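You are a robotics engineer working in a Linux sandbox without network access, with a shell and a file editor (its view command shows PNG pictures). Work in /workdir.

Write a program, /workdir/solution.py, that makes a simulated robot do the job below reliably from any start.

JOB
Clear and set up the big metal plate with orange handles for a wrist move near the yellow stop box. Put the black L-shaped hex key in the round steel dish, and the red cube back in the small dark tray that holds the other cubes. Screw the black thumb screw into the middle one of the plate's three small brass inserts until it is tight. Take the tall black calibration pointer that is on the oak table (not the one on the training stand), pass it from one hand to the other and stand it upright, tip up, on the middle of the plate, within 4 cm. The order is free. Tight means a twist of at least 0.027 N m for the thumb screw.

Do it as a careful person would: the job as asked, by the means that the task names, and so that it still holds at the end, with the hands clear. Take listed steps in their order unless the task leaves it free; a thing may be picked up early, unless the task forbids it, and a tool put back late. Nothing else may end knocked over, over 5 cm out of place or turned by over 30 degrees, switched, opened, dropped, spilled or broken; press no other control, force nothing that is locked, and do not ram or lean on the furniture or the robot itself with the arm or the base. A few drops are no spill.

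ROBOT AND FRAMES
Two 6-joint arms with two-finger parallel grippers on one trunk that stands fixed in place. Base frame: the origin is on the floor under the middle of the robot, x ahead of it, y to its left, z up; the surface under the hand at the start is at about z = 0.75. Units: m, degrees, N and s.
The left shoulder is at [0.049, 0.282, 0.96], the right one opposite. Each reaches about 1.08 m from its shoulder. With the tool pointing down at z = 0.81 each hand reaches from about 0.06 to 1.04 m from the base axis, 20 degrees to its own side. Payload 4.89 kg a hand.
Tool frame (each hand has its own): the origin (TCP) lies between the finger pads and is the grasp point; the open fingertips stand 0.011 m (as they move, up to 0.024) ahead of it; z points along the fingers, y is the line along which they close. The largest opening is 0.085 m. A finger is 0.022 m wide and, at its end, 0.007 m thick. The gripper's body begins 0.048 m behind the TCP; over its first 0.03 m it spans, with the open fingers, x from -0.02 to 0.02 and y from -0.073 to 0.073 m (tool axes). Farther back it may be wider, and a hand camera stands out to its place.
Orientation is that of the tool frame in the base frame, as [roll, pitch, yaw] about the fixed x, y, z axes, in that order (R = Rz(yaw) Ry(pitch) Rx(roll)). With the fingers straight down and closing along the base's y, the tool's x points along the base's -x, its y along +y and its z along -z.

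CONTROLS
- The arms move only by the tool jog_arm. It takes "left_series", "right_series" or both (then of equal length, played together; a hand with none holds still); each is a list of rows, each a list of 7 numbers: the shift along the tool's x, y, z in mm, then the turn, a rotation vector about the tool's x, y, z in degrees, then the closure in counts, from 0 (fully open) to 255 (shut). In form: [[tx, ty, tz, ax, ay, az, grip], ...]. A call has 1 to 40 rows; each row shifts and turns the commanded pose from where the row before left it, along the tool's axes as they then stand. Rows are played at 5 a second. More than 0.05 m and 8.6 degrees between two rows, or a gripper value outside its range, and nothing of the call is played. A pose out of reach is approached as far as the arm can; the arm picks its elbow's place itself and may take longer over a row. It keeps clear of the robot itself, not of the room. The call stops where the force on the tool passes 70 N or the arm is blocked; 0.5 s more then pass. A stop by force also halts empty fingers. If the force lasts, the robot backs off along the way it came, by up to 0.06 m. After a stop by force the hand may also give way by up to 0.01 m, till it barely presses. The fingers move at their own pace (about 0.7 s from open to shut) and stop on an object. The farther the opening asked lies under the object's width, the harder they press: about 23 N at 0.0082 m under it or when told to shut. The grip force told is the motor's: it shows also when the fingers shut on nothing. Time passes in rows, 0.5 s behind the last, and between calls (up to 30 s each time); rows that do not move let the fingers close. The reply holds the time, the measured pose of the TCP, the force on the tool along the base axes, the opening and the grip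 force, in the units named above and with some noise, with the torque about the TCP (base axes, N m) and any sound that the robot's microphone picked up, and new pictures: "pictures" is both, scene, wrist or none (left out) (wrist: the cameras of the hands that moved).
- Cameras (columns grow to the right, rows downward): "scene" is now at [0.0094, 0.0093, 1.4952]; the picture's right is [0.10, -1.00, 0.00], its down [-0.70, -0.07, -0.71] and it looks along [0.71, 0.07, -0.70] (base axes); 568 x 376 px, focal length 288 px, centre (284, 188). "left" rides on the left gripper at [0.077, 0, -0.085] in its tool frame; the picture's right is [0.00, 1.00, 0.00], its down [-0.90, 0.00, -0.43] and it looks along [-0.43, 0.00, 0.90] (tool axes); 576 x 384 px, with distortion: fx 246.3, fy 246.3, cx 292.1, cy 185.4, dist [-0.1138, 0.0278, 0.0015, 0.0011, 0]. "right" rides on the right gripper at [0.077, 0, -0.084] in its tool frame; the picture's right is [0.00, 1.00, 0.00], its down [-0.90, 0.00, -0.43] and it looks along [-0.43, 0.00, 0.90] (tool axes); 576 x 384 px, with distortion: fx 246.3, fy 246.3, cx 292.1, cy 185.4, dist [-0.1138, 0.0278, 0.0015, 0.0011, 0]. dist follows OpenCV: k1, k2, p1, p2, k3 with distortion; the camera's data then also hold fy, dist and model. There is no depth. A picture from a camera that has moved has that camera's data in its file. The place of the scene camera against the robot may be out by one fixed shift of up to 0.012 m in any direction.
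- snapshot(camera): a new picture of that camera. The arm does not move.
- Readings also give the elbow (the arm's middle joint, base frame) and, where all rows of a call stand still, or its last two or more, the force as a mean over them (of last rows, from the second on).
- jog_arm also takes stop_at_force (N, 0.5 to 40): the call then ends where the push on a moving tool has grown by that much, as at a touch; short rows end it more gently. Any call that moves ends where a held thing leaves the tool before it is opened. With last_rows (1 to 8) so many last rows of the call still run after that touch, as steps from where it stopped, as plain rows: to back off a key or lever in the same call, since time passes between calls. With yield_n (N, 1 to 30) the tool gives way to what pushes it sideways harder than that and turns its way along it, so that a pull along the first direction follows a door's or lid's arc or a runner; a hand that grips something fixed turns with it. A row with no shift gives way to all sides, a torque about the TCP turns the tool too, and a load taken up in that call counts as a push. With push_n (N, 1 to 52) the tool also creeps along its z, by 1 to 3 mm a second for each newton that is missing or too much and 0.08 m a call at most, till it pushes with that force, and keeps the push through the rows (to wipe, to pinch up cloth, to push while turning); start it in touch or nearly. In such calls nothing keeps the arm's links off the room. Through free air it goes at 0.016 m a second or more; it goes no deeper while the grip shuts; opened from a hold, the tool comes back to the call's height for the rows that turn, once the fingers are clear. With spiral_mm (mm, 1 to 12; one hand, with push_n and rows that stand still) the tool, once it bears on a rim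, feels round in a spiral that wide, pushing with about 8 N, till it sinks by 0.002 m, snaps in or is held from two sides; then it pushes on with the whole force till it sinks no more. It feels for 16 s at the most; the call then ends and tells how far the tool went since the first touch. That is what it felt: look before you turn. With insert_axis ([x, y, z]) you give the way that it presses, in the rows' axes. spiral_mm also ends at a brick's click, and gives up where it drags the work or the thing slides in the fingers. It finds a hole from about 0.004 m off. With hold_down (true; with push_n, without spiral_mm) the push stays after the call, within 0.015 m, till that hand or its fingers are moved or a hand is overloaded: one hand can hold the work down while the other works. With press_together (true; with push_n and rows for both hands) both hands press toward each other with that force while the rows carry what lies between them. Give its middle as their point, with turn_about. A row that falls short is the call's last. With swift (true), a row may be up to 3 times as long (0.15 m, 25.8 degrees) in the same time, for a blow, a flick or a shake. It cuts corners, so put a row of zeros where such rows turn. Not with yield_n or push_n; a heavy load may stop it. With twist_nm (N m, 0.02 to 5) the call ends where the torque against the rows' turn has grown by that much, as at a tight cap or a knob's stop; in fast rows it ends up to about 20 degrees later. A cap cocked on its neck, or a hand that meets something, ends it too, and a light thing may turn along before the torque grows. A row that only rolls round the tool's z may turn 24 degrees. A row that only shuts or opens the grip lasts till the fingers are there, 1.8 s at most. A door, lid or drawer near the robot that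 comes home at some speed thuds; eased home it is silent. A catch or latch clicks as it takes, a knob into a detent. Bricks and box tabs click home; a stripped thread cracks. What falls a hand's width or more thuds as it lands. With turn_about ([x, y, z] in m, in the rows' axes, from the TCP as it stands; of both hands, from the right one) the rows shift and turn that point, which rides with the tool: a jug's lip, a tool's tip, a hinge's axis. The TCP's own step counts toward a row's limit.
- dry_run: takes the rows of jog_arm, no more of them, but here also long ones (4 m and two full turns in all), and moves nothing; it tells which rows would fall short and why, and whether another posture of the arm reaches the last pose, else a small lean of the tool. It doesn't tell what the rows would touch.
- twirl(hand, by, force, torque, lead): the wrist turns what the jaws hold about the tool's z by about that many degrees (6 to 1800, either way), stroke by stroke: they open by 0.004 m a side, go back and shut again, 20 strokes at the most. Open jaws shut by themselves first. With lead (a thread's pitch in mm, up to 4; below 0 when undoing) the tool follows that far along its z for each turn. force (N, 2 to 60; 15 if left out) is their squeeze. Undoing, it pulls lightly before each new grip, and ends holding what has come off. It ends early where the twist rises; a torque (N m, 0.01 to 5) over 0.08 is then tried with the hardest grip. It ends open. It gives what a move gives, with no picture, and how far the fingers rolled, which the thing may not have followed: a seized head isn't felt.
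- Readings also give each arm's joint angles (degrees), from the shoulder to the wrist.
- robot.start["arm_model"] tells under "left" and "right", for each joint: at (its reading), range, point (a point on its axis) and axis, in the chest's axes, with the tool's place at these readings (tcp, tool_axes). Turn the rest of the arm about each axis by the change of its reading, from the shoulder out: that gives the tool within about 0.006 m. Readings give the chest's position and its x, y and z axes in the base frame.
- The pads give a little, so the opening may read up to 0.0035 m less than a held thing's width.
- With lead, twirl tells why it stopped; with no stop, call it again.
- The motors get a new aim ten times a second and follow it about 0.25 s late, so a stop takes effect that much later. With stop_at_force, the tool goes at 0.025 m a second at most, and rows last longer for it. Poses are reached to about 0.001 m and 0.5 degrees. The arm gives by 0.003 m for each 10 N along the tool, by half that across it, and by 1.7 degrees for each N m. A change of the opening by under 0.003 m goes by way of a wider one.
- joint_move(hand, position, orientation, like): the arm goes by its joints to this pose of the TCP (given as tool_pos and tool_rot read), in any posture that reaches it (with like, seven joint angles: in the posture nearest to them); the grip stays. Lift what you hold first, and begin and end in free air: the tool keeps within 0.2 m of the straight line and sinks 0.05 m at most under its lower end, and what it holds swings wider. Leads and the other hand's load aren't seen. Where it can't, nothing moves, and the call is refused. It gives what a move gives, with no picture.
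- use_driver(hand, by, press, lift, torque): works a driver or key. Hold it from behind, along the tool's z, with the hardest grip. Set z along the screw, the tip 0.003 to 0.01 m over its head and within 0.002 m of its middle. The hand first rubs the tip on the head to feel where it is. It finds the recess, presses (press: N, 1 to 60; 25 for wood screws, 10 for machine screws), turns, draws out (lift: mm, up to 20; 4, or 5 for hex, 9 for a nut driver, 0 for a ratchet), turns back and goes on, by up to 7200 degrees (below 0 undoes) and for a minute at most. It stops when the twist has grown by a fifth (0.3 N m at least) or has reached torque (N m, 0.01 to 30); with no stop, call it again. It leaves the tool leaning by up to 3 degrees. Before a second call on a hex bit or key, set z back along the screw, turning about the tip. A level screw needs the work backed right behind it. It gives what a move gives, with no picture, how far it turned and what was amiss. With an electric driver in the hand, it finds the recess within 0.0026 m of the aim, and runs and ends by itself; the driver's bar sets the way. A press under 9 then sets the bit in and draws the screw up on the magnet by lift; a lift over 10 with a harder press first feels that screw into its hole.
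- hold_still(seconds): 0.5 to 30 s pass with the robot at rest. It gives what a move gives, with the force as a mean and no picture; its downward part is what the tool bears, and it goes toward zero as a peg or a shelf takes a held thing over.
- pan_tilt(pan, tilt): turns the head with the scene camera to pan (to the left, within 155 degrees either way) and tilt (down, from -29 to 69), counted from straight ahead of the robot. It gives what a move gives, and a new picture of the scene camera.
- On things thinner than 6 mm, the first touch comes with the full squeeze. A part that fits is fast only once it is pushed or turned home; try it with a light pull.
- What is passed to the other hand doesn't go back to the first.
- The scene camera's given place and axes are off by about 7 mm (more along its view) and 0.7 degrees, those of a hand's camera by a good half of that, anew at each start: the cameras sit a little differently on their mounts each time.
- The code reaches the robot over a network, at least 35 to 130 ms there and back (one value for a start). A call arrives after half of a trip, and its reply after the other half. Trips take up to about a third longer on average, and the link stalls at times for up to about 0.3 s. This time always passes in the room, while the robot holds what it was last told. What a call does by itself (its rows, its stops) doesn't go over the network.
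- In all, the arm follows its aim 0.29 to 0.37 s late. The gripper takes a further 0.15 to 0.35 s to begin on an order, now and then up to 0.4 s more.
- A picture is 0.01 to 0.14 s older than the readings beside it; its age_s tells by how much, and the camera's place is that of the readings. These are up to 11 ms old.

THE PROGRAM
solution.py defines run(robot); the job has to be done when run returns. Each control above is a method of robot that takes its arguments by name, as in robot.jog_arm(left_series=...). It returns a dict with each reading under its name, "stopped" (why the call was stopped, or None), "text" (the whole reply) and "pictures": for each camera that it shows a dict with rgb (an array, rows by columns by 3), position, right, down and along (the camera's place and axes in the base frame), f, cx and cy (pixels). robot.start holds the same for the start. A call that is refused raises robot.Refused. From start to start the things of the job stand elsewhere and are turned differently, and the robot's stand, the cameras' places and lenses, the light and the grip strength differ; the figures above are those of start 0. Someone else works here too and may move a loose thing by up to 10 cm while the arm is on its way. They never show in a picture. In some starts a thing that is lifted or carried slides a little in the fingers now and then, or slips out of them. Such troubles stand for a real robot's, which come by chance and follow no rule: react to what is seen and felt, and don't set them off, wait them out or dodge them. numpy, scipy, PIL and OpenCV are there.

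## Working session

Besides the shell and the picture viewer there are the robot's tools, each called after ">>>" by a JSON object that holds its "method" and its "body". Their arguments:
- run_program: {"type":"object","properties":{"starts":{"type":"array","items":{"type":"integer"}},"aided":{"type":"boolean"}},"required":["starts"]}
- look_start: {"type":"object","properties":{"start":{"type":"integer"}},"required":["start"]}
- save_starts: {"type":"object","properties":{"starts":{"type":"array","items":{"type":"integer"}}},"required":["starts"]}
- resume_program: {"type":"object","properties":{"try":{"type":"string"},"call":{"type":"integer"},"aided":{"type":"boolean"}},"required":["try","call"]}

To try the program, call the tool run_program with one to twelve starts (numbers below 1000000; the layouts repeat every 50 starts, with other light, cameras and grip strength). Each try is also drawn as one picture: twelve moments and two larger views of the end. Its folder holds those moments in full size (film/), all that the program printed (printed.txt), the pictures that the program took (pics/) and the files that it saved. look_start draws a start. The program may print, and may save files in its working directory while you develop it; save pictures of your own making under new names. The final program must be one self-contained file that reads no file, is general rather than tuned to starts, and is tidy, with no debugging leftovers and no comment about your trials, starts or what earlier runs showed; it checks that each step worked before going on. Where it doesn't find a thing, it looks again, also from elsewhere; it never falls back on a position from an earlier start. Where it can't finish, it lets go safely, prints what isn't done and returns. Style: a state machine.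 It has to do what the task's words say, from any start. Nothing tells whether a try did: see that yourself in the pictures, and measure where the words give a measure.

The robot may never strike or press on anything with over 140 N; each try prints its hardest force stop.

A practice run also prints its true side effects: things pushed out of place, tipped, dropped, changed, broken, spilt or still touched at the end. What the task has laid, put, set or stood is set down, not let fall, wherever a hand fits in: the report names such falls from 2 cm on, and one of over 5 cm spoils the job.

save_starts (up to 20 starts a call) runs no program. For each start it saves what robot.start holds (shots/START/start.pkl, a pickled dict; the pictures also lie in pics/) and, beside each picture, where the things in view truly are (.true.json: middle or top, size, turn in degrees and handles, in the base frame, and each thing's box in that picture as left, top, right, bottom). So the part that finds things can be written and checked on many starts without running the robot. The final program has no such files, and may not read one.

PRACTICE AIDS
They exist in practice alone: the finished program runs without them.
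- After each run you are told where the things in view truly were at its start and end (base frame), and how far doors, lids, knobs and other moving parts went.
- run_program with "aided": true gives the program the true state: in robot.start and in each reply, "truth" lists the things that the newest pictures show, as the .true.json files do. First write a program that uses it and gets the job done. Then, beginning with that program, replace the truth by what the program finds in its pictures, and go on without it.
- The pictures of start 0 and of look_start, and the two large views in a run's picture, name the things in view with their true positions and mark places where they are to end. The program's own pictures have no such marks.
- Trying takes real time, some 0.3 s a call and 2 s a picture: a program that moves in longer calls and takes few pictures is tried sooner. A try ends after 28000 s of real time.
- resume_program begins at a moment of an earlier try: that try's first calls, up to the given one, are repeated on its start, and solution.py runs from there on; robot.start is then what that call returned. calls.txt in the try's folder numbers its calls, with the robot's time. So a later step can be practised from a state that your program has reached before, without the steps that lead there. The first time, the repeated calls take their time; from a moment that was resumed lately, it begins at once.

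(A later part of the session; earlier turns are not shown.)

```bash
cd /workdir && cat -n dev/src/f_hand.py
```

```text
     1	# --------------------------------------------------------------------------------------- grips
     2	
     3	@dataclass(frozen=True)
     4	class Grip:
     5	    """A way to take hold of a thing; lengths in millimetres."""
     6	    width: float                  # of the thing between the pads
     7	    dip: float                    # of the fingers' lowest corner under the point
     8	    reach: float                  # of leaning fingertips past the point
     9	    point: tuple = (0, 0, 0)      # in the thing's frame
    10	    headings: tuple = tuple(range(0, 360, 20))   # towards which the fingers lean, from the thing's
    11	    leans: tuple = (0,)
    12	    sides: tuple = (1, -1)        # the camera is under the hand (1) or on top of it (-1)
    13	    spare: float = 18             # extra opening on the way in
    14	    release: float = 18           # extra opening on the way out
    15	    slide: float = 8              # how far the thing can slide down and still be held
    16	    tip: float = 0                # by how much the hand tips back before it sets the thing down
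    17	    becomes: str = "upright"      # the stance that the thing then has
    18	    on_ground: bool = False       # the fingertips feel for the ground before they close
    19	    aside: float = 0              # how far the pads stay short of the point
    20	    leeway: float = 4.5           # by how much the width may be out
    21	    interim: bool = False         # the thing has to be set down and taken anew
    22	    cost: float = 0
    23	
    24	    def manners(self):
    25	        return [(turn, lean, side) for turn, lean in itertools.product(self.headings, self.leans)
    26	                for side in (self.sides if lean else [1])]
    27	
    28	    def pose(self, thing, turn, lean, side):
    29	        """The tool pose that takes a thing in one of these manners."""
    30	        yaw = thing.yaw + turn
    31	        lean -= np.degrees(np.arcsin(compass(yaw) @ thing.pose[:3, :3] @ thing.top))
    32	        sine = np.sin(np.radians(lean))
    33	        tips = (self.reach * sine - self.aside) * compass(yaw) + (11 * abs(sine) - self.dip) * UP
    34	        return aimed(carry(thing.pose, np.divide(self.point, 1000)) + tips / 1000,
    35	                     yaw + 90 * (1 - side), side * lean, finger_reach(self.width / 1000) * UP)
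    36	
    37	
    38	def makeshift(grip, **changes):
    39	    """A grip that is only good for moving a thing to where it is easier to take."""
    40	    return replace(grip, **{"cost": 1, "interim": True, "tip": 0, **changes})
    41	
    42	
    43	def rough(width, dip, **changes):
    44	    """A last resort in a tight corner: the fingers pinch the thing whichever way they fit in."""
    45	    return makeshift(Grip(width, dip, reach=0, headings=tuple(range(0, 360, 10)), spare=22, aside=5,
    46	                          leeway=12), cost=2, **changes)
    47	
    48	
    49	KEY_GRIP = Grip(5.5, dip=2.5, reach=19, headings=(0, 180), leans=(0, 12, 25), spare=16, release=14,
    50	                slide=16, on_ground=True)
    51	KEY_GRIPS = [KEY_GRIP, replace(KEY_GRIP, point=(-35, 0, 0), cost=0.1),
    52	             makeshift(KEY_GRIP, point=(16, 0, 0)),
    53	             makeshift(KEY_GRIP, point=(-51, 0, 0), reach=11, leans=(0, 20, 35, 50), spare=10),
    54	             makeshift(KEY_GRIP, point=(36, 22, 0), headings=(90, 270), leans=(0, 12, 25, 35))]
    55	CUBE_GRIP = Grip(30, dip=-2.5, reach=11, headings=(0, 90, 180, 270), leans=(0, 12, 24, 36),
    56	                 release=4.5, slide=11.5)
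    57	KNOB_GRIP = Grip(23.4, dip=8, reach=11, leans=(0, 15, 30))
    58	FALLEN_KNOB_GRIP = Grip(23.4, dip=10, reach=3.5, headings=(180,), leans=(35, 45, 55), tip=90)
    59	TWIRLING_GRIP = Grip(23.4, dip=10.5, reach=0, headings=tuple(range(0, 360, 45)))
    60	HIGH_GRIP = Grip(14.4, dip=25, reach=24, point=(0, 0, 100), leans=(42,), sides=(1,), spare=26,
    61	                 release=26, slide=45)
    62	LOW_GRIP = replace(HIGH_GRIP, dip=23, point=(0, 0, 40), leans=(55,), sides=(-1,),
    63	                   headings=tuple(range(0, 360, 10)))
    64	TOP_GRIP = replace(HIGH_GRIP, dip=18, leans=(0,), cost=1)
    65	LYING_GRIP = replace(HIGH_GRIP, dip=16, reach=12, point=(0, 0, 48), headings=(180,), leans=(45,),
    66	                     sides=(1, -1), tip=100.5)
    67	GRIPS = {
    68	    ("hex key", "upright"): KEY_GRIPS,
    69	    ("hex key", "flipped"): [replace(grip, becomes="flipped") for grip in KEY_GRIPS],
    70	    ("hex key", "hooked"): [replace(grip, becomes="hooked") for grip in KEY_GRIPS[:-1]],
    71	    ("red cube", "upright"): [CUBE_GRIP, rough(34, dip=-2.5)],
    72	    ("thumb screw", "upright"): [KNOB_GRIP, rough(24, dip=8)],
    73	    ("thumb screw", "leaning"): [
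    74	        replace(FALLEN_KNOB_GRIP, dip=11, reach=8, leans=(30, 40, 50), tip=58.8),
    75	        makeshift(FALLEN_KNOB_GRIP, headings=(0, 180), leans=(0, 20), becomes="leaning"),
    76	        rough(24, dip=6.5, point=(0, 0, -8), becomes="leaning")],
    77	    ("thumb screw", "lying"): [
    78	        FALLEN_KNOB_GRIP,
    79	        makeshift(FALLEN_KNOB_GRIP, dip=9, headings=(0, 180), leans=(0, 20), becomes="lying"),
    80	        rough(24, dip=9, point=(0, 0, -8), becomes="lying")],
    81	    ("thumb screw", "head down"): [
    82	        Grip(23.4, dip=5, reach=5, leans=(45,), tip=90, becomes="lying", interim=True),
    83	        rough(24, dip=5, becomes="head down")],
    84	    ("pointer", "upright"): [LOW_GRIP, replace(HIGH_GRIP, cost=1), TOP_GRIP],
    85	    ("pointer", "lying"): [
    86	        LYING_GRIP,
    87	        makeshift(LYING_GRIP, dip=13, headings=(0, 180), leans=(0, 20, 35), becomes="lying"),
    88	        makeshift(KEY_GRIP, dip=6, reach=8, point=(-19, 0, 3), headings=(90, 270), leans=(0, 15, 30),
    89	                  on_ground=False, becomes="lying", cost=2)],
    90	}
    91	
    92	
    93	# --------------------------------------------------------------------------------------- hands
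    94	
    95	FULL_OPENING = 0.085
    96	CRUISE_HEIGHT = 0.185   # of an empty hand over the table: above everything that stands on it
    97	HOVER = 0.11            # from how far back along the fingers a hand comes in
    98	PARKED = np.array([0.38, 0.52, 1.1, 0, 0])
    99	FILLING = np.array([np.kron(np.kron([1 - z, z], [1 - x, x]), [1 - y, y]) for z, x, y in
   100	                    itertools.product(np.linspace(0, 1, 4), (0, 0.5, 1), np.linspace(0, 1, 4))])
   101	
   102	
   103	class Link:
   104	    """The robot and its latest readings."""
   105	
   106	    def __init__(self, robot):
   107	        self.robot, self.readings = robot, dict(robot.start)
   108	
   109	    def call(self, control, **arguments):
   110	        try:
   111	            reply = getattr(self.robot, control)(**arguments)
   112	        except self.robot.Refused as refusal:
   113	            raise Setback(f"{control} was refused: {refusal}") from refusal
   114	        self.readings.update(reply)
   115	        return reply
   116	
   117	
   118	class Hand:
   119	    """One arm with its gripper and camera, and what it holds."""
   120	
   121	    def __init__(self, link, scene, side):
   122	        self.link, self.scene, self.side = link, scene, side
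   123	        self.arm = Arm(link.readings, side)
   124	        self.other = None
   125	        self.mount = inverse(self.tool) @ camera_pose(link.readings["pictures"][side])
   126	        self.berth = PARKED * [1, self.arm.sign, 1, 1, 1]
   127	        self.opening = FULL_OPENING
   128	        self.held = self.grip = self.hold = None   # the thing, how it is held, its pose in the tool
   129	        self.carrying_lean = 0                     # the lean at which it can be set down
   130	        self.way_out = None                        # where a straight move leads back into the open
   131	        self.goal, self.shunned = None, []         # where it last went, and where that led to trouble
   132	        self.resume()
   133	
   134	    def reading(self, name):
   135	        return self.link.readings[f"{self.side}_{name}"]
   136	
   137	    @property
   138	    def tool(self):
   139	        return frame(self.reading("tool_pos"), *self.reading("tool_rot")[::-1])
   140	
   141	    @property
   142	    def held_at(self):
   143	        """Where the TCP is in the frame of the load."""
   144	        return inverse(self.hold)[:3, 3]
   145	
   146	    @property
   147	    def parked(self):
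   148	        return norm(self.pose[:3] - self.berth[:3]) < 0.02
   149	
   150	    def resume(self):
   151	        """Carries on from where the tool is, after a call that did not run as commanded."""
   152	        self.aim, self.bias = self.tool, np.zeros(3)
   153	        self.pose = self.unwound(tool_pose(self.aim))
   154	
   155	    def unwound(self, pose):
   156	        yaw = self.arm.solve(tool_frame([pose]))[1][0]
   157	        return np.array([*pose[:3], yaw + wrap(pose[3] - yaw), pose[4]])
   158	
   159	    def room(self, poses, posts, opening=None, floor=None, other=None, empty=False):
   160	        """The least gap or slack at each pose, with the other hand parked or at the pose `other`.
   161	
   162	        Fingers and load may touch things up to a `floor`. Without one, the load needs room to slide.
   163	        """
   164	        tools = tool_frame(poses)
   165	        slack, _, balls, radii = self.arm.solve(tools)
   166	        points = carry(tools, np.vstack([FILLING @ part for part in finger_parts(opening or self.opening)]))
   167	        if self.held and not empty:
   168	            load = np.vstack([[*part, part.mean(axis=0)] for part in self.held.solid])
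   169	            sag = 0 if floor else self.grip.slide / 1000
   170	            points = np.concatenate([points, carry(tools @ self.hold, load) - sag * UP], axis=1)
   171	        room = [slack, (gaps(balls, posts) - radii).min(axis=1),
   172	                gaps(points, posts[posts[:, -1] > (floor or 0) + 0.002]).min(axis=1)]
   173	        others, sizes = self.other.bulk(self.other.berth if other is None else other)
   174	        for own, own_radii in ((balls, radii), (points[:, ::5], 0)):
   175	            distances = (cdist(own.reshape(-1, 3), others) - sizes).min(axis=1)
   176	            room.append((distances.reshape(len(tools), -1) - own_radii).min(axis=1))
   177	        for place in self.shunned:
   178	            apart = (norm(tools[:, :3, 3] - place[:3, 3], axis=1)
   179	                     + 0.05 * norm(tools[:, :3, :3] - place[:3, :3], axis=(1, 2)))
   180	            room.append(np.where(apart < 0.015, 0.005, np.inf))
   181	        return np.min(room, axis=0)
   182	
   183	    def bulk(self, pose):
   184	        """Middles and radii of balls that take in the arm, the fingers and the load at a pose."""
   185	        tools = tool_frame([pose])
   186	        _, _, balls, radii = self.arm.solve(tools)
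   187	        ends = [[0, 0, 0], [0, 0.04, -0.045], [0, -0.04, -0.045]]
   188	        ends += [self.hold[:3, 3]] if self.held else []
   189	        return np.vstack([balls[0], carry(tools[0], ends)]), np.append(radii, [0.04] * len(ends))
   190	
   191	    def play(self, poses, rest=1, pictures="none", **options):
   192	        """Runs the tool through these poses. Gives the last reply."""
   193	        closure = int(round(255 * (1 - self.opening / FULL_OPENING)))
   194	        rows = []
   195	        for self.pose in poses:
   196	            target = tool_frame(shifted(self.pose, self.bias))
   197	            change, self.aim = inverse(self.aim) @ target, target
   198	            turn = Rotation.from_matrix(change[:3, :3]).as_rotvec(degrees=True)
   199	            rows.append([*(1000 * change[:3, 3]).tolist(), *turn.tolist(), closure])
   200	        rows += [[0] * 6 + [closure]] * rest
   201	        for first in range(0, len(rows), 40):
   202	            series = {f"{self.side}_series": rows[first:first + 40]}
   203	            try:
   204	                reply = self.link.call("jog_arm", pictures=pictures, **series, **options)
   205	            except Setback:
   206	                self.resume()
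   207	                raise
   208	            if reply["stopped"]:
   209	                break
   210	        missed = inverse(self.aim) @ self.tool
   211	        short = norm(missed[:3, 3]) > 0.015 or np.trace(missed[:3, :3]) < 2.995
   212	        if reply["stopped"] or short or "push_n" in options:
   213	            self.resume()
   214	        self.check_hold()
   215	        if poses and (reply["stopped"] or short) and not options:
   216	            raise Setback(f"the {self.side} hand fell short: {reply['stopped'] or 'out of reach'}")
   217	        return reply
   218	
   219	    def move(self, goal):
   220	        self.play(steps([self.pose, self.near(goal)], 0.03))
   221	
   222	    def feel(self, goal, stride=0.002, force=3):
   223	        """Moves gently; tells whether it was stopped by a touch."""
   224	        poses = steps([self.pose, self.near(goal)], stride)
   225	        return bool(self.play(poses, stop_at_force=force)["stopped"])
   226	
   227	    def near(self, goal):
   228	        return np.array([*goal[:3], self.pose[3] + wrap(goal[3] - self.pose[3]), goal[4]])
   229	
   230	    def settle(self):
   231	        """Takes out the arm's small lasting error."""
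   232	        for _ in range(3):
   233	            error = self.pose[:3] - self.tool[:3, 3]
   234	            if norm(error) < 0.0008:
   235	                break
   236	            self.bias = self.bias + error * (1 if norm(error) > 0.002 else 0.6)
   237	            self.play([self.pose])
   238	
   239	    def travel(self, goal, opening=None, alone=True):
   240	        """Goes to a pose by the lowest and straightest way that has room."""
   241	        if alone:
   242	            self.other.park()
   243	        self.opening, self.goal = opening or self.opening, goal
   244	        ends = [self.pose, self.unwound(goal)]
   245	        level = min(ends[0][2], ends[1][2]) if self.held else self.scene.table + CRUISE_HEIGHT
   246	        sideways = compass(heading(ends[1] - ends[0]) + 90)
   247	        options = []
   248	        for rise, pull in itertools.product(np.arange(0, 0.3, 0.03), (0, 0.06, 0.15, 0.3)):
   249	            bends = []
   250	            for end in ends:
   251	                inward = [0.55, 0.15 * self.arm.sign] - end[:2]
   252	                inward *= min(1.0, pull / (norm(inward) + 1e-9))
   253	                bends.append(shifted(end, [*inward, max(0.0, level + rise - end[2])]))
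   254	            middles = [(0.02, np.append(bends[0][:3], bends[1][3:])),
   255	                       (0.02, np.append(bends[1][:3], bends[0][3:]))]
   256	            middles += [(0.3 * abs(swerve), shifted(np.mean(bends, axis=0), swerve * sideways))
   257	                        for swerve in ((0, 0.07, -0.07, 0.14, -0.14) if self.held else [0])]
   258	            options += [(rise + pull / 2 + cost, [ends[0], bends[0], middle, bends[1], ends[1]])
   259	                        for cost, middle in middles]
   260	        posts = self.scene.posts([self.held])
   261	        clutter = posts[posts[:, 4:6].max(axis=1) < 0.1]
   262	
   263	        def room_of(corners):
   264	            return self.room(steps(corners, 0.03), posts, other=self.other.pose)
   265	
   266	        def surcharge(corners):
   267	            """Besides room, a load wants open ground under it, in case it should fall."""
   268	            cost = squeeze(room_of(corners), -np.inf)
   269	            if self.held:
   270	                under = (tool_frame(steps(corners[1:-1], 0.02, 90)) @ self.hold)[:, :3, 3] * [1, 1, 0]
   271	                cost += (0.05 - gaps(under, clutter)).clip(0, 0.03).sum()
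   272	            return cost
   273	
   274	        corners = cheapest(options, surcharge)
   275	        self.bias = np.zeros(3)
   276	        poses = steps(corners, 0.03 if self.held else 0.043)
   277	        if room_of(corners).min() > 0:
   278	            self.play(poses, rest=2)
   279	        elif self.play(poses, rest=2, stop_at_force=4)["stopped"]:
   280	            raise Setback(f"the {self.side} hand met something on a tight way")
   281	
   282	    def park(self):
   283	        if not self.parked:
   284	            self.withdraw()
   285	            self.travel(self.berth, alone=False)
   286	            self.goal = None
   287	
   288	    def withdraw(self):
   289	        """Goes back into the open the way it came."""
   290	        way_out, self.way_out = self.way_out, None
   291	        if way_out is not None:
   292	            self.move(way_out)
   293	
   294	    def view(self, of_load=False):
   295	        picture = self.play([], pictures="wrist")["pictures"][self.side]
   296	        covers = [carry(self.tool, part) for part in finger_parts(self.reading("gripper_width")) + [PALM]]
   297	        covers += self.held.parts() if self.held and not of_load else []
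   298	        return View(picture, self.tool @ self.mount, covers)
   299	
   300	    def inspect(self):
   301	        """Notes how the load has slid and tilted between the fingers; tells whether that is clear."""
   302	        view, thing = self.view(of_load=True), self.held
   303	        image = view.masked(view.tints[thing.tint])
   304	        fits = [fit([(view, image)], thing, frame(-sag / 1000 * UP) @ thing.pose, FREE, 0.008, 0.3)
   305	                for sag in np.arange(0, self.grip.slide, 5)]
   306	        pose, score = max(fits, key=lambda pair: pair[1])
   307	        if score > thing.sure:
   308	            thing.pose, self.hold = pose, inverse(self.tool) @ pose
   309	        return score > thing.sure
   310	
   311	    def open_to(self, opening):
   312	        self.opening = opening
   313	        self.play([])
   314	
   315	    def take(self, thing, grip):
   316	        """Closes on a thing, gently at first."""
   317	        self.hold = inverse(self.tool) @ thing.pose
   318	        self.hold[1, 3] -= carry(self.hold, np.divide(grip.point, 1000))[1]
   319	        for opening in (grip.width + 3, grip.width - 1.5, 0):
   320	            self.open_to(opening / 1000)
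   321	        if not self.feels(grip):
   322	            self.open_to((grip.width + grip.spare) / 1000)
   323	            raise Setback(f"the {self.side} hand missed the {thing.name}")
   324	        top = self.hold[:3, :3] @ thing.top
   325	        self.carrying_lean = np.degrees(np.arctan2(-top[0], -top[2])) - grip.tip * np.sign(self.pose[4])
   326	        self.held, self.grip, thing.stance = thing, grip, grip.becomes
   327	
   328	    def feels(self, grip):
   329	        excess = 1000 * self.reading("gripper_width") - grip.width
   330	        return -min(grip.leeway, grip.width / 2) < excess < grip.leeway
   331	
   332	    def check_hold(self):
   333	        if self.held:
   334	            self.held.pose = self.tool @ self.hold
   335	            if not self.feels(self.grip):
   336	                thing, self.held = self.held, None
   337	                thing.pose = frame(self.scene.ground(thing.position)[0]) @ thing.resting(thing.stance)
   338	                self.open_to((self.grip.width + self.grip.release) / 1000)
   339	                self.link.call("hold_still", seconds=2)
   340	                raise Setback(f"the {thing.name} slipped out of the {self.side} hand")
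   341	
   342	    def let_go(self, distance=HOVER):
   343	        """Opens, and leaves backwards along the fingers."""
   344	        self.held = None
   345	        self.open_to((self.grip.width + self.grip.release) / 1000)
   346	        self.way_out = backed(self.pose, distance)
   347	        self.play(steps([self.pose, backed(self.pose, 0.03)], 0.01), rest=0)
   348	        self.withdraw()
   349	
   350	    def put_down(self):
   351	        """Lowers the load where it is until it touches, and lets go."""
   352	        if self.reading("force")[2] < 4:
   353	            self.feel(raised(self.pose, self.scene.table - self.pose[2]))
   354	        self.let_go()
   355	
   356	    def resting(self, spot, yaw):
   357	        """The tool pose at which the load rests on a spot."""
   358	        pose = np.array([0, 0, 0, yaw, self.carrying_lean])
   359	        placed = tool_frame(pose) @ self.hold
   360	        lowest = carry(placed, np.vstack(self.held.solid))[:, 2].min()
   361	        return shifted(pose, spot - [*carry(placed, self.held.middle)[:2], lowest])
```

```bash
cd /workdir && cat -n dev/src/g_job.py | sed -n 1,300p
```

```text
     1	# ------------------------------------------------------------------------------------- looking
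     2	
     3	CLOSE, WIDE = 0.19, 0.28   # distances from which a hand looks at things
     4	INSERT_VIEWS = [(0, 0, 0.14), (-90, 0, 0.14), (-150, -20, 0.16), (-90, 25, 0.16), (0, 30, 0.15),
     5	                (90, 0, 0.14)]   # yaw (of the left hand), lean, distance
     6	
     7	
     8	class Lookout:
     9	    """Finds things: from afar with the head's camera, and from close by with a hand's."""
    10	
    11	    def __init__(self, link, scene, hands):
    12	        self.link, self.scene, self.hands = link, scene, hands
    13	        self.head_correction = np.eye(4)
    14	
    15	    def head_view(self, pan=0, tilt=50):
    16	        for hand in self.hands:
    17	            hand.park()
    18	        picture = self.link.call("pan_tilt", pan=pan, tilt=tilt)["pictures"]["scene"]
    19	        return View(picture, self.head_correction @ camera_pose(picture))
    20	
    21	    def hand_view(self, point, distance):
    22	        """Looks at a point from as nearly straight above as a hand can.
    23	
    24	        Gives the hand and a list with its view, which is empty if there is no room to look.
    25	        """
    26	        options = []
    27	        for hand in [hand for hand in self.hands if hand.held] or self.hands:
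    28	            outward = heading(point - hand.arm.base)
    29	            for turn, lean in itertools.product(range(-135, 136, 45), (0, 15, 30, 45, -15, -30, -45)):
    30	                offset = [0.045, 0, distance / np.cos(np.radians(lean))]
    31	                pose = hand.unwound(aimed(point, outward + turn, lean, offset))
    32	                cost = 0.004 * abs(lean) + 0.0003 * abs(pose[3] - hand.pose[3]) + 0.1 * hand.parked
    33	                options.append((cost + 0.1 * norm(point - hand.arm.base), (hand, pose)))
    34	        posts = self.scene.posts([hand.held for hand in self.hands])
    35	        best = cheapest(options, lambda option: squeeze(option[0].room([option[1]], posts)))
    36	        if best is None:
    37	            return None, []
    38	        hand, pose = best
    39	        hand.travel(pose, None if hand.held else FULL_OPENING)
    40	        return hand, [hand.view()]
    41	
    42	    def side_views(self, hand):
    43	        """Views from the left and the right of where a hand has just looked, if there is room."""
    44	        middle, posts, views = hand.pose, self.scene.posts([hand.held]), []
    45	        for side in (1, -1):
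    46	            for distance in (0.1, 0.06):
    47	                pose = shifted(middle, side * distance * hand.tool[:3, 1])
    48	                if hand.room([pose], posts)[0] > 0.005:
    49	                    hand.travel(pose)
    50	                    views.append(hand.view())
    51	                    break
    52	        return views
    53	
    54	    def sight_inserts(self, hand):
    55	        """Sightings of the plate's brass rings from several sides."""
    56	        plate, sightings = self.scene.plate, []
    57	        for yaw, lean, distance in INSERT_VIEWS:
    58	            pose = aimed(self.scene.insert, yaw * hand.arm.sign, lean, [0.01, 0, distance])
    59	            if hand.room([pose], self.scene.posts())[0] < 0.005:
    60	                continue
    61	            hand.travel(pose, FULL_OPENING)
    62	            view = hand.view()
    63	            if not sightings:
    64	                middle = find_insert_row(view, plate.pose)
    65	                if middle is None:
    66	                    continue
    67	                plate.pose = frame(middle - self.scene.insert) @ plate.pose
    68	            for number in (-1, 0, 1):
    69	                pixel = find_ring(view, self.scene.insert + number * INSERT_SPACING * plate.pose[:3, 1])
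    70	                if pixel is not None:
    71	                    sightings.append((hand.side, view, number, pixel))
    72	        return sightings
    73	
    74	    def calibrate(self):
    75	        """Fixes the plate's pose and the cameras' errors by the row of inserts."""
    76	        plate, rough = self.scene.plate, self.scene.plate.pose
    77	        sightings = [sighting for hand in self.hands for sighting in self.sight_inserts(hand)]
    78	        sides = [hand.side for hand in self.hands]
    79	        if min(sum(sighting[0] == side for sighting in sightings) for side in sides) < 6:
    80	            raise Setback("too few sightings of the inserts")
    81	        corrections, middle, yaw, errors = adjust(sightings, sides, self.scene.insert, heading(rough[:, 0]))
    82	        if np.percentile(errors, 70) > 1.2:
    83	            raise Setback("the sightings of the inserts disagree")
    84	        for hand in self.hands:
    85	            hand.mount = hand.mount @ corrections[hand.side]
    86	        plate.pose = frame(middle, yaw) @ frame(-INSERT_ROW)
    87	        self.head_correction = plate.pose @ inverse(rough)
    88	
    89	    def leads(self, thing):
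    90	        """Yields whenever there is a new idea of where a thing is, searching ever more widely."""
    91	        scene = self.scene
    92	        if thing.pose is not None:
    93	            last = scene.ground(thing.position)[0]
    94	            yield
    95	            thing.pose = None
    96	            if scene.spot(self.hand_view(last, WIDE)[1], thing, last, 0.3) > FAINT:
    97	                yield
    98	        thing.pose = None
    99	        if scene.spot([self.head_view()], thing, scene.plate.position, 0.8) > FAINT:
   100	            yield
   101	        for row, x in enumerate((-0.12, -0.34, -0.56, 0.1)):
   102	            for y in (-0.45, -0.2, 0.05, 0.3)[::(-1) ** row]:
   103	                thing.pose = None
   104	                spot = scene.ground(carry(scene.plate.pose, [x, y, 0]))[0]
   105	                if scene.spot(self.hand_view(spot, WIDE - 0.04)[1], thing, spot, 0.22) > FAINT:
   106	                    yield
   107	
   108	    def locate(self, thing):
   109	        """Finds a thing and confirms it in the middle of a close view, which is returned."""
   110	        for _ in self.leads(thing):
   111	            for _ in range(2):
   112	                before = thing.position
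   113	                hand, views = self.hand_view(np.vstack(thing.parts()).mean(axis=0), CLOSE)
   114	                score = self.scene.spot(views, thing, before, 0.13)
   115	                if score > FAINT and norm((thing.position - before)[:2]) > 0.035:
   116	                    continue
   117	                doubtful = thing.ambiguous or thing.propped or thing.loose and score < CLEAR
   118	                if score > FAINT and doubtful:
   119	                    score = self.scene.spot(views + self.side_views(hand), thing, thing.position, 0.04)
   120	                if score > thing.sure:
   121	                    return views[0]
   122	                break
   123	        thing.pose = None
   124	        raise Setback(f"the {thing.name} is nowhere to be seen")
   125	
   126	
   127	# ------------------------------------------------------------------------------- state machine
   128	
   129	HANDS_APART = 0.06      # along the pointer, while both hands hold it
   130	HIGHEST_GIVING = 0.054  # a hand that holds it higher up leaves too little for the other
   131	APART = 0.14            # from how far back one hand comes up to the other
   132	LIFT = 0.055            # how high a thing is taken up before it is carried off
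   133	ALL_YAWS = range(0, 360, 20)
   134	TRAY_SLOTS = grid((-0.019, 0.019), (-0.038, 0, 0.038))
   135	THREAD_PITCH = 0.7      # mm
   136	TWIRL_TORQUE, FINAL_TORQUE = 0.06, 0.08   # N m
   137	ROUND, MOST_TRIES = 7, 21   # picks and setbacks for one thing: at a stretch, and in all
   138	
   139	State = enum.Enum("State", "SURVEY CALIBRATE MAP CHOOSE FIND PICK HAND_OVER PLACE SEAT TIGHTEN "
   140	                           "SET_ASIDE RECOVER FINISH DONE")
   141	
   142	
   143	class Job:
   144	    """Each state is the method of its name, which returns the next state."""
   145	
   146	    def __init__(self, robot):
   147	        self.link, self.scene = Link(robot), Scene()
   148	        self.hands = left, right = [Hand(self.link, self.scene, side) for side in ("left", "right")]
   149	        left.other, right.other = right, left
   150	        self.lookout = Lookout(self.link, self.scene, self.hands)
   151	        scene = self.scene
   152	        self.homes = {scene.key: scene.dish, scene.cube: scene.tray}
   153	        self.todo = [scene.key, scene.cube, scene.pointer, scene.screw]
   154	        self.to_check = [scene.key, scene.cube, scene.pointer]
   155	        self.tries = dict.fromkeys(scene.things, 0)
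   156	        self.thing, self.hand = scene.plate, left
   157	        self.overview = None      # the head's first view
   158	        self.receiver = None      # the hand that the pointer has been passed to
   159	        self.set_down = set()     # things last left at their goal by a hand
   160	        self.slots = []           # (how taken it looks, place in the tray's frame)
   161	        self.taken_slots = []     # places in the tray where the cube did not go down
   162	
   163	    def run(self):
   164	        state = State.SURVEY
   165	        while state is not State.DONE:
   166	            try:
   167	                state = getattr(self, state.name.lower())()
   168	            except Setback as setback:
   169	                print(f"{state.name}: {setback}")
   170	                self.tries[self.thing] += 1
   171	                state = State.RECOVER
   172	
   173	    # The states.
   174	
   175	    def survey(self):
   176	        """Finds the plate with the head's camera."""
   177	        for pan, tilt in ((0, 50), (0, 38), (20, 45), (-20, 45))[self.tries[self.thing]:]:
   178	            self.overview = self.lookout.head_view(pan, tilt)
   179	            if self.scene.spot([self.overview], self.scene.plate, 0.75 * compass(pan), 0.7) > FAINT:
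   180	                return State.CALIBRATE
   181	        return State.FINISH
   182	
   183	    def calibrate(self):
   184	        self.lookout.calibrate()
   185	        return State.MAP
   186	
   187	    def map(self):
   188	        """Finds all loose things, so that every move can keep clear of them."""
   189	        scene, view = self.scene, self.overview
   190	        view.stand_at(self.lookout.head_correction @ view.pose)
   191	        for thing in (scene.tray, scene.pointer, scene.dish, scene.cube, scene.screw, scene.key):
   192	            scene.spot([view], thing, scene.plate.position, 0.8)
   193	        for self.thing in (scene.pointer, scene.dish, scene.tray, scene.screw, scene.cube, scene.key):
   194	            try:
   195	                self.lookout.locate(self.thing)
   196	            except Setback as setback:
   197	                print(f"MAP: {setback}")
   198	        return State.CHOOSE
   199	
   200	    def choose(self):
   201	        """Takes up the next thing. At the end, what was set down is looked at once more."""
   202	        if self.due() is None:
   203	            self.todo += [thing for thing in self.to_check if thing not in self.todo]
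   204	            self.to_check = []
   205	        if self.due() is None:
   206	            return State.FINISH
   207	        self.thing = self.due()
   208	        return State.FIND
   209	
   210	    def find(self):
   211	        """Looks where the thing is now, which also checks the step before."""
   212	        thing = self.thing
   213	        self.locate_home()
   214	        self.lookout.locate(thing)
   215	        if not self.at_goal():
   216	            self.set_down.discard(thing)
   217	        elif thing is self.scene.screw:
   218	            return State.TIGHTEN
   219	        elif (thing in self.set_down or self.tries[thing] >= MOST_TRIES - 2
   220	              or self.plan_grip(*self.means(), thing) is None):
   221	            self.todo.remove(thing)
   222	            return State.CHOOSE
   223	        return State.PICK if thing is self.due() else State.CHOOSE
   224	
   225	    def pick(self):
   226	        self.tries[self.thing] += 1
   227	        grip = self.approach(*self.means())
   228	        hand = self.hand
   229	        hand.take(self.thing, grip)
   230	        hand.way_out = raised(hand.pose, LIFT)
   231	        hand.play(steps([hand.pose, raised(hand.pose, 0.015)], 0.005), rest=0)
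   232	        hand.withdraw()
   233	        return self.onward()
   234	
   235	    def hand_over(self):
   236	        """The other hand takes the pointer higher up, from the far side, in mid-air."""
   237	        scene, giver, taker, pointer = self.scene, self.hand, self.hand.other, self.thing
   238	        side = np.sign(giver.carrying_lean)
   239	        opening, posts = (HIGH_GRIP.width + HIGH_GRIP.spare) / 1000, scene.posts([pointer])
   240	        spots = scene.ground(grid(np.arange(0.4, 0.85, 0.08), np.arange(-0.24, 0.25, 0.08)))
   241	        options = [(height + 0.3 * norm(spot[:2] - giver.pose[:2]) + 0.0005 * abs(turn),
   242	                    raised(giver.resting(spot, turn - 90 * giver.arm.sign * side), height))
   243	                   for spot in spots for turn in range(-60, 61, 20) for height in (0.07, 0.11, 0.15)]
   244	
   245	        def taking(giving):
   246	            point = carry(tool_frame(giving) @ giver.hold, (giver.held_at[2] + HANDS_APART) * UP)
   247	            return aimed(point, giving[3] + 90 * (1 + side), HIGH_GRIP.leans[0], np.zeros(3))
   248	
   249	        def surcharge(giving):
   250	            pose, left_off = taking(giving), backed(giving, APART)
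   251	            return (squeeze(giver.room([giving], posts))
   252	                    + squeeze(giver.room([left_off], posts, opening, empty=True))
   253	                    + squeeze(taker.room([pose], posts, opening, other=left_off))
   254	                    + squeeze(taker.room([backed(pose, APART)], posts, opening, other=giving))
   255	                    + 0.3 * (not scene.is_free(scene.ground(pose)[0], pointer)))
   256	
   257	        giving = cheapest(options, surcharge)
   258	        if giving is None:
   259	            return State.SET_ASIDE
   260	        giver.travel(giving)
   261	        giver.settle()
   262	        if not giver.inspect() or giver.held_at[2] > HIGHEST_GIVING:
   263	            giver.put_down()
   264	            return State.FIND
   265	        pose = taking(giver.pose)
   266	        taker.travel(backed(pose, APART), opening, alone=False)
   267	        taker.way_out = taker.pose
   268	        taker.move(backed(pose, 0.07))
   269	        taker.settle()
   270	        if taker.feel(pose, stride=0.005, force=4):
   271	            raise Setback("the second hand met something")
   272	        taker.take(pointer, HIGH_GRIP)
   273	        taker.way_out, self.hand = None, taker
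   274	        giver.let_go(APART)
   275	        taker.check_hold()
   276	        self.receiver = taker
   277	        giver.park()
   278	        return State.PLACE
   279	
   280	    def place(self):
   281	        """Sets the key, the cube or the pointer down at its goal."""
   282	        scene, hand, thing = self.scene, self.hand, self.thing
   283	        if thing is scene.cube:
   284	            square = heading(scene.tray.pose[:, 0]) + hand.pose[3] - heading(thing.pose[:, 0])
   285	            options = []
   286	            for (cost, slot), turn in itertools.product(self.slots, range(0, 360, 90)):
   287	                closing = np.abs(compass(square + turn + 90) @ scene.tray.pose[:3, :2])
   288	                outward = np.sign(slot) * (0.003 * closing - 0.0015)   # leaves room for the inner finger
   289	                spot = carry(scene.tray.pose, [*(slot + outward), TRAY_FLOOR])
   290	                cost += 3 * sum(norm(spot - taken) < 0.02 for taken in self.taken_slots)
   291	                options.append((cost, hand.resting(spot, square + turn)))
   292	        else:
   293	            goal = scene.dish if thing is scene.key else scene.plate
   294	            options = [(0, hand.resting(scene.ground(goal.position)[0], yaw)) for yaw in ALL_YAWS]
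   295	        pose = self.plan_landing(options)
   296	        if pose is None:
   297	            return State.SET_ASIDE
   298	        if self.lower(pose, self.homes.get(thing)) * 1000 > hand.grip.slide:
   299	            self.set_down.discard(thing)
   300	            self.taken_slots.append(scene.ground(thing.position)[0])
```

```bash
cd /workdir && cat -n dev/src/g_job.py | sed -n 301,600p; cat dev/harness.py
```

```text
   301	            hand.withdraw()
   302	            return State.SET_ASIDE
   303	        self.set_down.add(thing)
   304	        hand.let_go()
   305	        return State.FIND
   306	
   307	    def seat(self):
   308	        """Stands the screw in the mouth of the middle insert."""
   309	        hand = self.hand
   310	        pose = self.plan_landing([(0, hand.resting(self.scene.insert, yaw)) for yaw in ALL_YAWS])
   311	        if pose is None:
   312	            return State.SET_ASIDE
   313	        for spiral in (4, 9):
   314	            if self.lower(pose, stride=0.001) * 1000 > hand.grip.slide + 3:
   315	                raise Setback("something lies on the insert")
   316	            hand.play([], rest=3, push_n=5, spiral_mm=spiral, insert_axis=(-hand.tool[2, :3]).tolist())
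   317	            if self.tip_is_caught():
   318	                hand.let_go()
   319	                return State.TIGHTEN
   320	            hand.withdraw()
   321	        return State.SET_ASIDE
   322	
   323	    def tighten(self):
   324	        """Turns the screw till it is tight, and feels that its knob is all the way down."""
   325	        scene, screw = self.scene, self.thing
   326	        screw.stance, screw.pose = "upright", frame(scene.insert) @ screw.resting("upright")
   327	        self.approach(self.hands, [TWIRLING_GRIP], fixed=True)
   328	        hand = self.hand
   329	        ready = hand.pose
   330	        for number in range(9):
   331	            stopped = self.link.call("twirl", hand=hand.side, by=1500, lead=THREAD_PITCH, torque=TWIRL_TORQUE)["stopped"]
   332	            hand.resume()
   333	            hand.open_to(0.04)
   334	            ready[2] = max(hand.pose[2], ready[2] - 0.003, scene.insert[2] + 0.029)
   335	            hand.play(steps([hand.pose, ready], 0.03), rest=2)
   336	            hand.settle()
   337	            if number == 0 and self.comes_loose():
   338	                raise Setback("the screw's thread has not caught")
   339	            if stopped and self.resists_turning() and self.knob_height(ready) < SCREWED_IN_HEIGHT + 0.0025:
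   340	                self.todo.remove(screw)
   341	                hand.withdraw()
   342	                return State.CHOOSE
   343	        raise Setback("the screw does not get tight")
   344	
   345	    def set_aside(self):
   346	        """Sets the thing down on a free spot, to be taken again in another way or left there."""
   347	        hand = self.hand
   348	        spots = carry(self.scene.plate.pose, np.pad(grid(np.arange(-0.55, 0.1, 0.07), np.arange(-0.3, 0.35, 0.07)), ((0, 0), (0, 1))))
   349	        spots = [spot for spot in self.scene.ground(spots) if self.scene.is_free(spot, self.thing)]
   350	        options = [(0.2 * norm(spot[:2] - hand.pose[:2]) + 0.5 * norm(spot[:2] - [0.6, 0]), hand.resting(spot, yaw))
   351	                   for spot in spots for yaw in range(0, 360, 45)]
   352	        hands, grips = self.means()
   353	
   354	        def awkwardness(pose):
   355	            landed = copy.copy(self.thing)
   356	            landed.pose = tool_frame(pose) @ hand.hold
   357	            return 2 * (self.plan_grip(hands, [grip for grip in grips if grip.cost < 1], landed) is None)
   358	
   359	        pose = self.plan_landing(options, awkwardness)
   360	        if pose is None:
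   361	            raise Setback(f"no room to set the {self.thing.name} down")
   362	        self.lower(pose)
   363	        hand.let_go()
   364	        return State.FIND
   365	
   366	    def recover(self):
   367	        """Gets the hands into the open, and goes on with what they hold or starts the step anew."""
   368	        for hand in sorted(self.hands, key=lambda hand: hand is self.hand):
   369	            hand.shunned += [] if hand.goal is None else [tool_frame(hand.goal)]
   370	            hand.withdraw()
   371	        if self.thing is self.scene.plate:
   372	            return State.SURVEY if self.tries[self.thing] < 4 else State.FINISH
   373	        if not self.hand.held:
   374	            if self.thing.pose is None or self.homes.get(self.thing, self.thing).pose is None:
   375	                self.tries[self.thing] += ROUND - 1
   376	                return State.CHOOSE
   377	            return State.CHOOSE if self.tries[self.thing] > MOST_TRIES else State.FIND
   378	        if self.tries[self.thing] > MOST_TRIES + 3:
   379	            return State.FINISH
   380	        if self.tries[self.thing] > MOST_TRIES:
   381	            return State.SET_ASIDE
   382	        self.locate_home()
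   383	        return self.onward()
   384	
   385	    def finish(self):
   386	        """Leaves the hands empty and clear, and tells what is not done."""
   387	        for hand in sorted(self.hands, key=lambda hand: not hand.held):
   388	            try:
   389	                if hand.held:
   390	                    hand.put_down()
   391	                hand.park()
   392	            except Setback as setback:
   393	                print(f"FINISH: {setback}")
   394	        print("Not done: " + ", ".join(thing.name for thing in self.todo) if self.todo else "All done.")
   395	        return State.DONE
   396	
   397	    # Steps that the states share.
   398	
   399	    def due(self):
   400	        """The thing to work on; one that keeps failing waits till the others are done."""
   401	        hopeful = [thing for thing in self.todo if self.tries[thing] < MOST_TRIES]
   402	        return min(hopeful, key=lambda thing: self.tries[thing] // ROUND, default=None)
   403	
   404	    def means(self):
   405	        """The hands and the grips that may take the thing."""
   406	        grips = GRIPS[self.thing.name, self.thing.stance]
   407	        if self.thing is self.scene.pointer and self.receiver:
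   408	            return [self.receiver], [HIGH_GRIP, TOP_GRIP] if self.thing.stance == "upright" else grips
   409	        return self.hands, grips
   410	
   411	    def onward(self):
   412	        """The state that follows for the thing in the hand."""
   413	        if self.hand.grip.interim or self.thing is self.scene.cube and self.thing.propped:
   414	            return State.SET_ASIDE
   415	        if self.thing is self.scene.screw:
   416	            return State.SEAT
   417	        if self.thing is self.scene.pointer and not self.receiver:
   418	            return State.HAND_OVER if self.hand.held_at[2] < HIGHEST_GIVING else State.SET_ASIDE
   419	        return State.PLACE
   420	
   421	    def at_goal(self):
   422	        scene, thing = self.scene, self.thing
   423	        if thing is scene.key:
   424	            return scene.within(scene.dish, np.vstack(thing.parts()), DISH_RADIUS - 0.004).all()
   425	        if thing.propped:
   426	            return False
   427	        if thing is scene.cube:
   428	            return scene.within(scene.tray, thing.position, TRAY_INNER_HALF - 0.011)[0]
   429	        if thing is scene.pointer:
   430	            return self.receiver and thing.stance == "upright" and scene.within(scene.plate, thing.position, 0.03)[0]
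   431	        return thing.stance == "upright" and norm((thing.position - scene.insert)[:2]) < 0.004
   432	
   433	    def locate_home(self):
   434	        """Finds the dish or tray that the thing goes into, and sees which slots look free."""
   435	        home = self.homes.get(self.thing)
   436	        if home:
   437	            view = self.lookout.locate(home)
   438	            if home is self.scene.tray:
   439	                tops = carry(home.pose, np.pad(TRAY_SLOTS, ((0, 0), (0, 1)), constant_values=TRAY_FLOOR + CUBE_SIDE))
   440	                self.slots = [(2 * colourfulness(view, top) + 0.5 * (slot[1] == 0), slot) for top, slot in zip(tops, TRAY_SLOTS)]
   441	
   442	    def plan_grip(self, hands, grips, thing):
   443	        """The best (hand, grip, manner) for taking a thing as it lies, or None."""
   444	        posts, ground = self.scene.posts([self.thing]), self.scene.ground(thing.position)[0, 2]
   445	        places = np.array([thing.position, self.homes.get(self.thing, thing).position])
   446	        options = []
   447	        for hand, grip in itertools.product(hands, grips):
   448	            reaches = (places - hand.arm.base)[:, :2]
   449	            cost = grip.cost + 0.05 * hand.parked + norm(reaches, axis=1).max() ** 3
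   450	            for manner in grip.manners():
   451	                *_, yaw, lean = grip.pose(thing, *manner)
   452	                options.append((cost + 0.003 * (abs(lean) - min(grip.leans))
   453	                                + 0.0005 * abs(wrap(yaw - heading(reaches[0]))), (hand, grip, manner)))
   454	
   455	        def surcharge(option):
   456	            hand, grip, manner = option
   457	            pose, opening = grip.pose(thing, *manner), (grip.width + grip.spare) / 1000
   458	            poses = [backed(pose, distance) for distance in (0, 0.025, 0.06, HOVER)]
   459	            floor = carry(thing.pose, np.divide(grip.point, 1000))[2] if grip.on_ground else ground
   460	            return squeeze(hand.room(poses + [raised(pose, LIFT)], posts, opening, floor, empty=True))
   461	
   462	        return cheapest(options, surcharge)
   463	
   464	    def approach(self, hands, grips, fixed=False):
   465	        """Brings the best placed hand's fingers round the thing, watching that it stays put."""
   466	        thing, planned = self.thing, self.thing.pose
   467	        plan = self.plan_grip(hands, grips, thing)
   468	        if plan is None:
   469	            raise Setback(f"no room to take the {thing.name}")
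   470	        hand, grip, manner = plan
   471	        self.hand = hand
   472	
   473	        def watched():
   474	            if not self.scene.track(hand.view(), thing):
   475	                raise Setback(f"the {thing.name} is no longer where it was")
   476	            if fixed:
   477	                thing.pose = planned
   478	            return grip.pose(thing, *manner)
   479	
   480	        hand.travel(backed(grip.pose(thing, *manner), HOVER), (grip.width + grip.spare) / 1000)
   481	        hand.way_out = hand.pose
   482	        hand.move(backed(watched(), 0.045))
   483	        hand.settle()
   484	        if hand.feel(backed(watched(), 0.005 * grip.on_ground), stride=0.004):
   485	            raise Setback(f"the fingers met something on the way to the {thing.name}")
   486	        pose = watched()
   487	        if grip.on_ground:
   488	            hand.feel(raised(pose, -0.008))
   489	            hand.move(raised(hand.pose, -0.001))
   490	        else:
   491	            hand.move(np.append(pose[:2], hand.pose[2:]))
   492	            hand.settle()
   493	        return grip
   494	
   495	    def plan_landing(self, options, awkwardness=None):
   496	        """The best of some (cost, tool pose) pairs for setting the load down, or None."""
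   497	        scene, hand = self.scene, self.hand
   498	        posts = scene.posts([self.thing, scene.tray] if self.thing is scene.cube else [self.thing])
   499	        opening = (hand.grip.width + hand.grip.release) / 1000
   500	
   501	        def surcharge(pose):
   502	            floor = scene.ground(carry(tool_frame(pose) @ hand.hold, self.thing.middle))[0, 2]
   503	            poses = [pose, raised(pose, 0.025), raised(pose, LIFT), backed(pose, 0.05), backed(pose, HOVER)]
   504	            cost = squeeze(hand.room(poses, posts, opening, floor))
   505	            return cost + awkwardness(pose) if awkwardness and cost < np.inf else cost
   506	
   507	        options = [(cost + 0.0006 * abs(hand.unwound(pose)[3] - hand.pose[3]), pose) for cost, pose in options]
   508	        return cheapest(options, surcharge)
   509	
   510	    def lower(self, pose, home=None, stride=0.002):
   511	        """Carries the load over a pose and lowers it till it touches; gives how far above that is."""
   512	        hand = self.hand
   513	        hand.travel(raised(pose, LIFT))
   514	        hand.way_out = hand.pose
   515	        for height in (0.018, -0.008):
   516	            if home:
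   517	                before = home.pose
   518	                if not self.scene.track(hand.view(), home):
   519	                    raise Setback(f"the {home.name} is no longer where it was")
   520	                pose = tool_pose(home.pose @ inverse(before) @ tool_frame(pose))
   521	                hand.move(np.array([*pose[:2], hand.pose[2], *pose[3:]]))
   522	            hand.settle()
   523	            if home and height < 0:
   524	                self.set_down.add(self.thing)
   525	            if hand.feel(raised(pose, height), stride if height < 0 else 0.003):
   526	                return hand.pose[2] - pose[2]
   527	        raise Setback(f"the {self.thing.name} found no ground")
   528	
   529	    def tip_is_caught(self):
   530	        """Whether the screw's tip is in a hole, so that it does not follow a push to any side."""
   531	        hand = self.hand
   532	        seated, places = raised(hand.pose, -0.001), []
   533	        for turn in (0, 180, 90, 270):
   534	            hand.play([shifted(seated, 0.0015 * compass(turn))], rest=3)
   535	            places.append(hand.tool[:2, 3])
   536	        hand.move(raised(seated, 0.0007))
   537	        return np.ptp(places, axis=0).max() < 0.0012
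   538	
   539	    def comes_loose(self):
   540	        """Pulls lightly at the screw. If its thread has not caught, the hand is left holding it."""
   541	        hand, start = self.hand, self.hand.pose
   542	        hand.take(self.thing, TWIRLING_GRIP)
   543	        if not hand.feel(raised(start, 0.006), stride=0.001, force=4):
   544	            hand.withdraw()
   545	            return True
   546	        hand.held = None
   547	        hand.open_to(0.04)
   548	        hand.move(start)
   549	        hand.settle()
   550	        return False
   551	
   552	    def resists_turning(self):
   553	        """Gives the screw a last firm turn; tells whether the twist rose to the final torque."""
   554	        hand, start = self.hand, self.hand.pose
   555	        hand.open_to(0)
   556	        turned = start - [0, 0, 0, 40, 0]
   557	        stopped = hand.play(steps([start, turned], 0.03, turn=1.2), twist_nm=FINAL_TORQUE)["stopped"]
   558	        hand.open_to(0.04)
   559	        hand.move(start)
   560	        return bool(stopped)
   561	
   562	    def knob_height(self, ready):
   563	        """Touches the top of the knob with shut fingers, and comes back."""
   564	        hand = self.hand
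   565	        above = np.array([*ready[:2], self.scene.insert[2] + 0.036 + finger_reach(0), *ready[3:]])
   566	        hand.move(above)
   567	        hand.open_to(0)
   568	        hand.feel(raised(above, -0.02), stride=0.001)
   569	        height = hand.tool[2, 3] - finger_reach(0) - self.scene.insert[2]
   570	        hand.move(above)
   571	        hand.open_to(0.04)
   572	        hand.move(ready)
   573	        return height
   574	
   575	
   576	def run(robot):
   577	    Job(robot).run()
# ---- development harness
import pickle, time, traceback
OPTIONS = {}
NAMES={'plate':'fixture plate','dish':'steel parts dish','tray':'cube tray','hex key':'hex key','red cube':'red practice cube','thumb screw':'thumb screw','pointer':'calibration pointer'}
np.set_printoptions(precision=4,suppress=True,linewidth=200)
def run(robot):
    out=open('log.txt','w'); PICS=[]; G={'truth':[], 'state':'', 'job':None, 'dropped':{}}
    def log(*a):
        J=G['job']; t=J.link.readings.get('t',0) if J else 0
        print(f'{t:7.1f}',*a,file=out,flush=True)
    def true(thing):
        for t in G['truth']:
            if t['name']==NAMES[thing.name] and 'centre' in t: return np.array(t['centre'])
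    def err(thing):
        c=true(thing)
        if c is None or thing.pose is None: return f'true {c}'
        pts=np.vstack(thing.solid) if thing.name not in('plate','dish') else np.zeros((1,3))
        if thing.name=='tray': pts=thing.solid[0]
        e=carry(thing.pose,(pts.min(0)+pts.max(0))/2)
        return f'at {e} yaw {thing.yaw:.0f} {thing.stance}{" PROPPED"*thing.propped} err {((e-c)*1000).round(1)}'
    call=Link.call
    def logged_call(self,control,**a):
        r=call(self,control,**a)
        if r.get('pictures'):
            G['truth']=r.get('truth') or []
            for cam,c in r['pictures'].items():
                PICS.append((G['state'],cam,c,{k:v for k,v in r.items() if k!='pictures'}))
        side=a.get('hand') or ('left' if 'left_series' in a else 'right')
        rows=len(a.get(side+'_series',[])); opts={k:v for k,v in a.items() if 'series' not in k and k not in('pictures','insert_axis')}
        T=frame(r[side+'_tool_pos'],*r[side+'_tool_rot'][::-1])
        log('   ',control,side[0],rows,opts or '',tool_pose(T),'w',r[side+'_gripper_width'],'F',r[side+'_force'],('STOP '+str(r['stopped'])) if r.get('stopped') else '',f'pic#{len(PICS)-1}' if r.get('pictures') else '', ('SOUND '+str(r['sound'])) if r.get('sound') else '')
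        if control=='twirl' or 'spiral_mm' in a or 'twist_nm' in a: log('      TEXT',[l for l in r['text'].split('\n') if not l.startswith(('left_','right_','chest','head','truth'))])
        return r
    Link.call=logged_call
    def watch(name):
        f=getattr(Scene,name)
        def g(self,view,thing,*a,**k):
            t0=time.process_time(); r=f(self,view,thing,*a,**k); ok=r>FAINT; views=view if name=='spot' else [view]
            log(' ',name+(str(len(views)) if len(views)>1 else ''),thing.name,'OK' if ok else 'NO',f'{r if name=="spot" else SCORE[0]:.2f}',err(thing),f'pic#{len(PICS)-len(views)} cpu {time.process_time()-t0:.1f}')
            for e,view in zip(PICS[-len(views):],views): e[3].setdefault('fits',[]).append((thing.name,ok,None if thing.pose is None else thing.pose.copy(),thing.stance,view.pose.copy(),[np.array(c) for c in view.covers]))
            SCORE[0]=0
            return r
        setattr(Scene,name,g)
    SCORE=[0]; f0=fit
    def fit2(*a,**k):
        r=f0(*a,**k); SCORE[0]=max(SCORE[0],r[1]); return r
    globals()['fit']=fit2
    watch('spot'); watch('track')
    for st in State:
        n=st.name.lower()
        if hasattr(Job,n):
            def wrapstate(f,n=n):
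                def g(self):
                    G['state']=n+' '+self.thing.name; log('STATE',n.upper(),self.thing.name)
                    try: return f(self)
                    except Setback as s: log('SETBACK',n,s); raise
                return g
            setattr(Job,n,wrapstate(getattr(Job,n)))
    def trace(cls,n):
        f=getattr(cls,n)
        def g(self,*a,**k):
            r=f(self,*a,**k); log(' ',n,'->',r); return r
        setattr(cls,n,g)
    for n in ('lower','comes_loose','tip_is_caught','resists_turning','knob_height'):
        if hasattr(Job,n): trace(Job,n)
    insp=Hand.inspect
    def insp2(self):
        SCORE[0]=0; r=insp(self); t=self.held; log('  inspect',t.name,f'{SCORE[0]:.2f}','held_at',self.held_at,'axis',t.pose[:3,2],err(t))
        PICS[-1][3].setdefault('fits',[]).append((t.name,True,t.pose.copy(),t.stance,self.tool@self.mount,[carry(self.tool,p) for p in finger_parts(self.reading('gripper_width'))+[PALM]])); SCORE[0]=0; return r
    Hand.inspect=insp2
    cal=Lookout.calibrate
    def cal2(self):
        cal(self); log('  calibrated: plate',self.scene.plate.position,heading(self.scene.plate.pose[:,0]),'insert',self.scene.insert,[t.get('top',t.get('centre')) for t in G['truth'] if 'middle threaded' in t['name']])
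    Lookout.calibrate=cal2
    lh=Job.locate_home
    def lh2(self):
        lh(self)
        if self.thing is self.scene.cube: log('  slots',[(round(float(c),2),s.tolist()) for c,s in self.slots])
    Job.locate_home=lh2
    travel=Hand.travel; RNG=np.random.default_rng(int(robot.start['pictures']['scene']['rgb'].sum())+OPTIONS.get('seed',0))
    def travel2(self,goal,*a,**k):
        t=self.held
        st=G['state'].split(' ')[0]
        if t and t.name in OPTIONS.get('drop',()) and st in ('place','seat','hand_over') and G['dropped'].get(t.name,0)<OPTIONS.get('times',2) and (st!='hand_over' or RNG.random()<.3):
            G['dropped'][t.name]=G['dropped'].get(t.name,0)+1; S=self.scene; goal=self.near(goal); mid=goal.copy()
            if t is S.key: mid=shifted(goal,RNG.uniform(.04,.095)*compass(RNG.uniform(0,360)))
            elif t is S.cube: mid[:2]=S.tray.position[:2]+RNG.uniform(-1,1,2)*[.045,.06]; mid[2]+=.01
            elif st=='hand_over': mid=self.pose+RNG.uniform(.3,1)*(goal-self.pose); mid[2]=max(self.pose[2],goal[2])
            else:
                edge=S.plate.position[0]-.249+RNG.uniform(-.04,.03 if t is S.pointer else .02); share=np.clip((edge-self.pose[0])/(goal[0]-self.pose[0]),.1,1)
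                mid=self.pose+share*(goal-self.pose); mid[2]=max(self.pose[2],goal[2])
            log('INDUCED DROP',t.name,mid); travel(self,mid,*a,**k)
            self.link.call('jog_arm',pictures='none',**{self.side+'_series':[[0]*6+[90]]*3}); self.link.call('jog_arm',pictures='none',**{self.side+'_series':[[0]*6+[255]]*5}); self.check_hold()
        return travel(self,goal,*a,**k)
    Hand.travel=travel2
    J=G['job']=Job(robot)
    if 'only' in OPTIONS:
        J.todo=[t for t in J.todo if t.name in OPTIONS['only']]; J.to_check=[t for t in J.to_check if t in J.todo]
    if OPTIONS.get('notwirl'):
        def tighten(self): self.todo.remove(self.thing); return State.CHOOSE
        Job.tighten=tighten
    try: J.run()
    except Exception:
        log(traceback.format_exc()); print(traceback.format_exc()[-600:])
    finally:
        log('END cpu',time.process_time())
        for e in PICS: e[2]['rgb']=cv2.imencode('.png',e[2]['rgb'])[1]
        pickle.dump(PICS,open('log.pkl','wb'))
```

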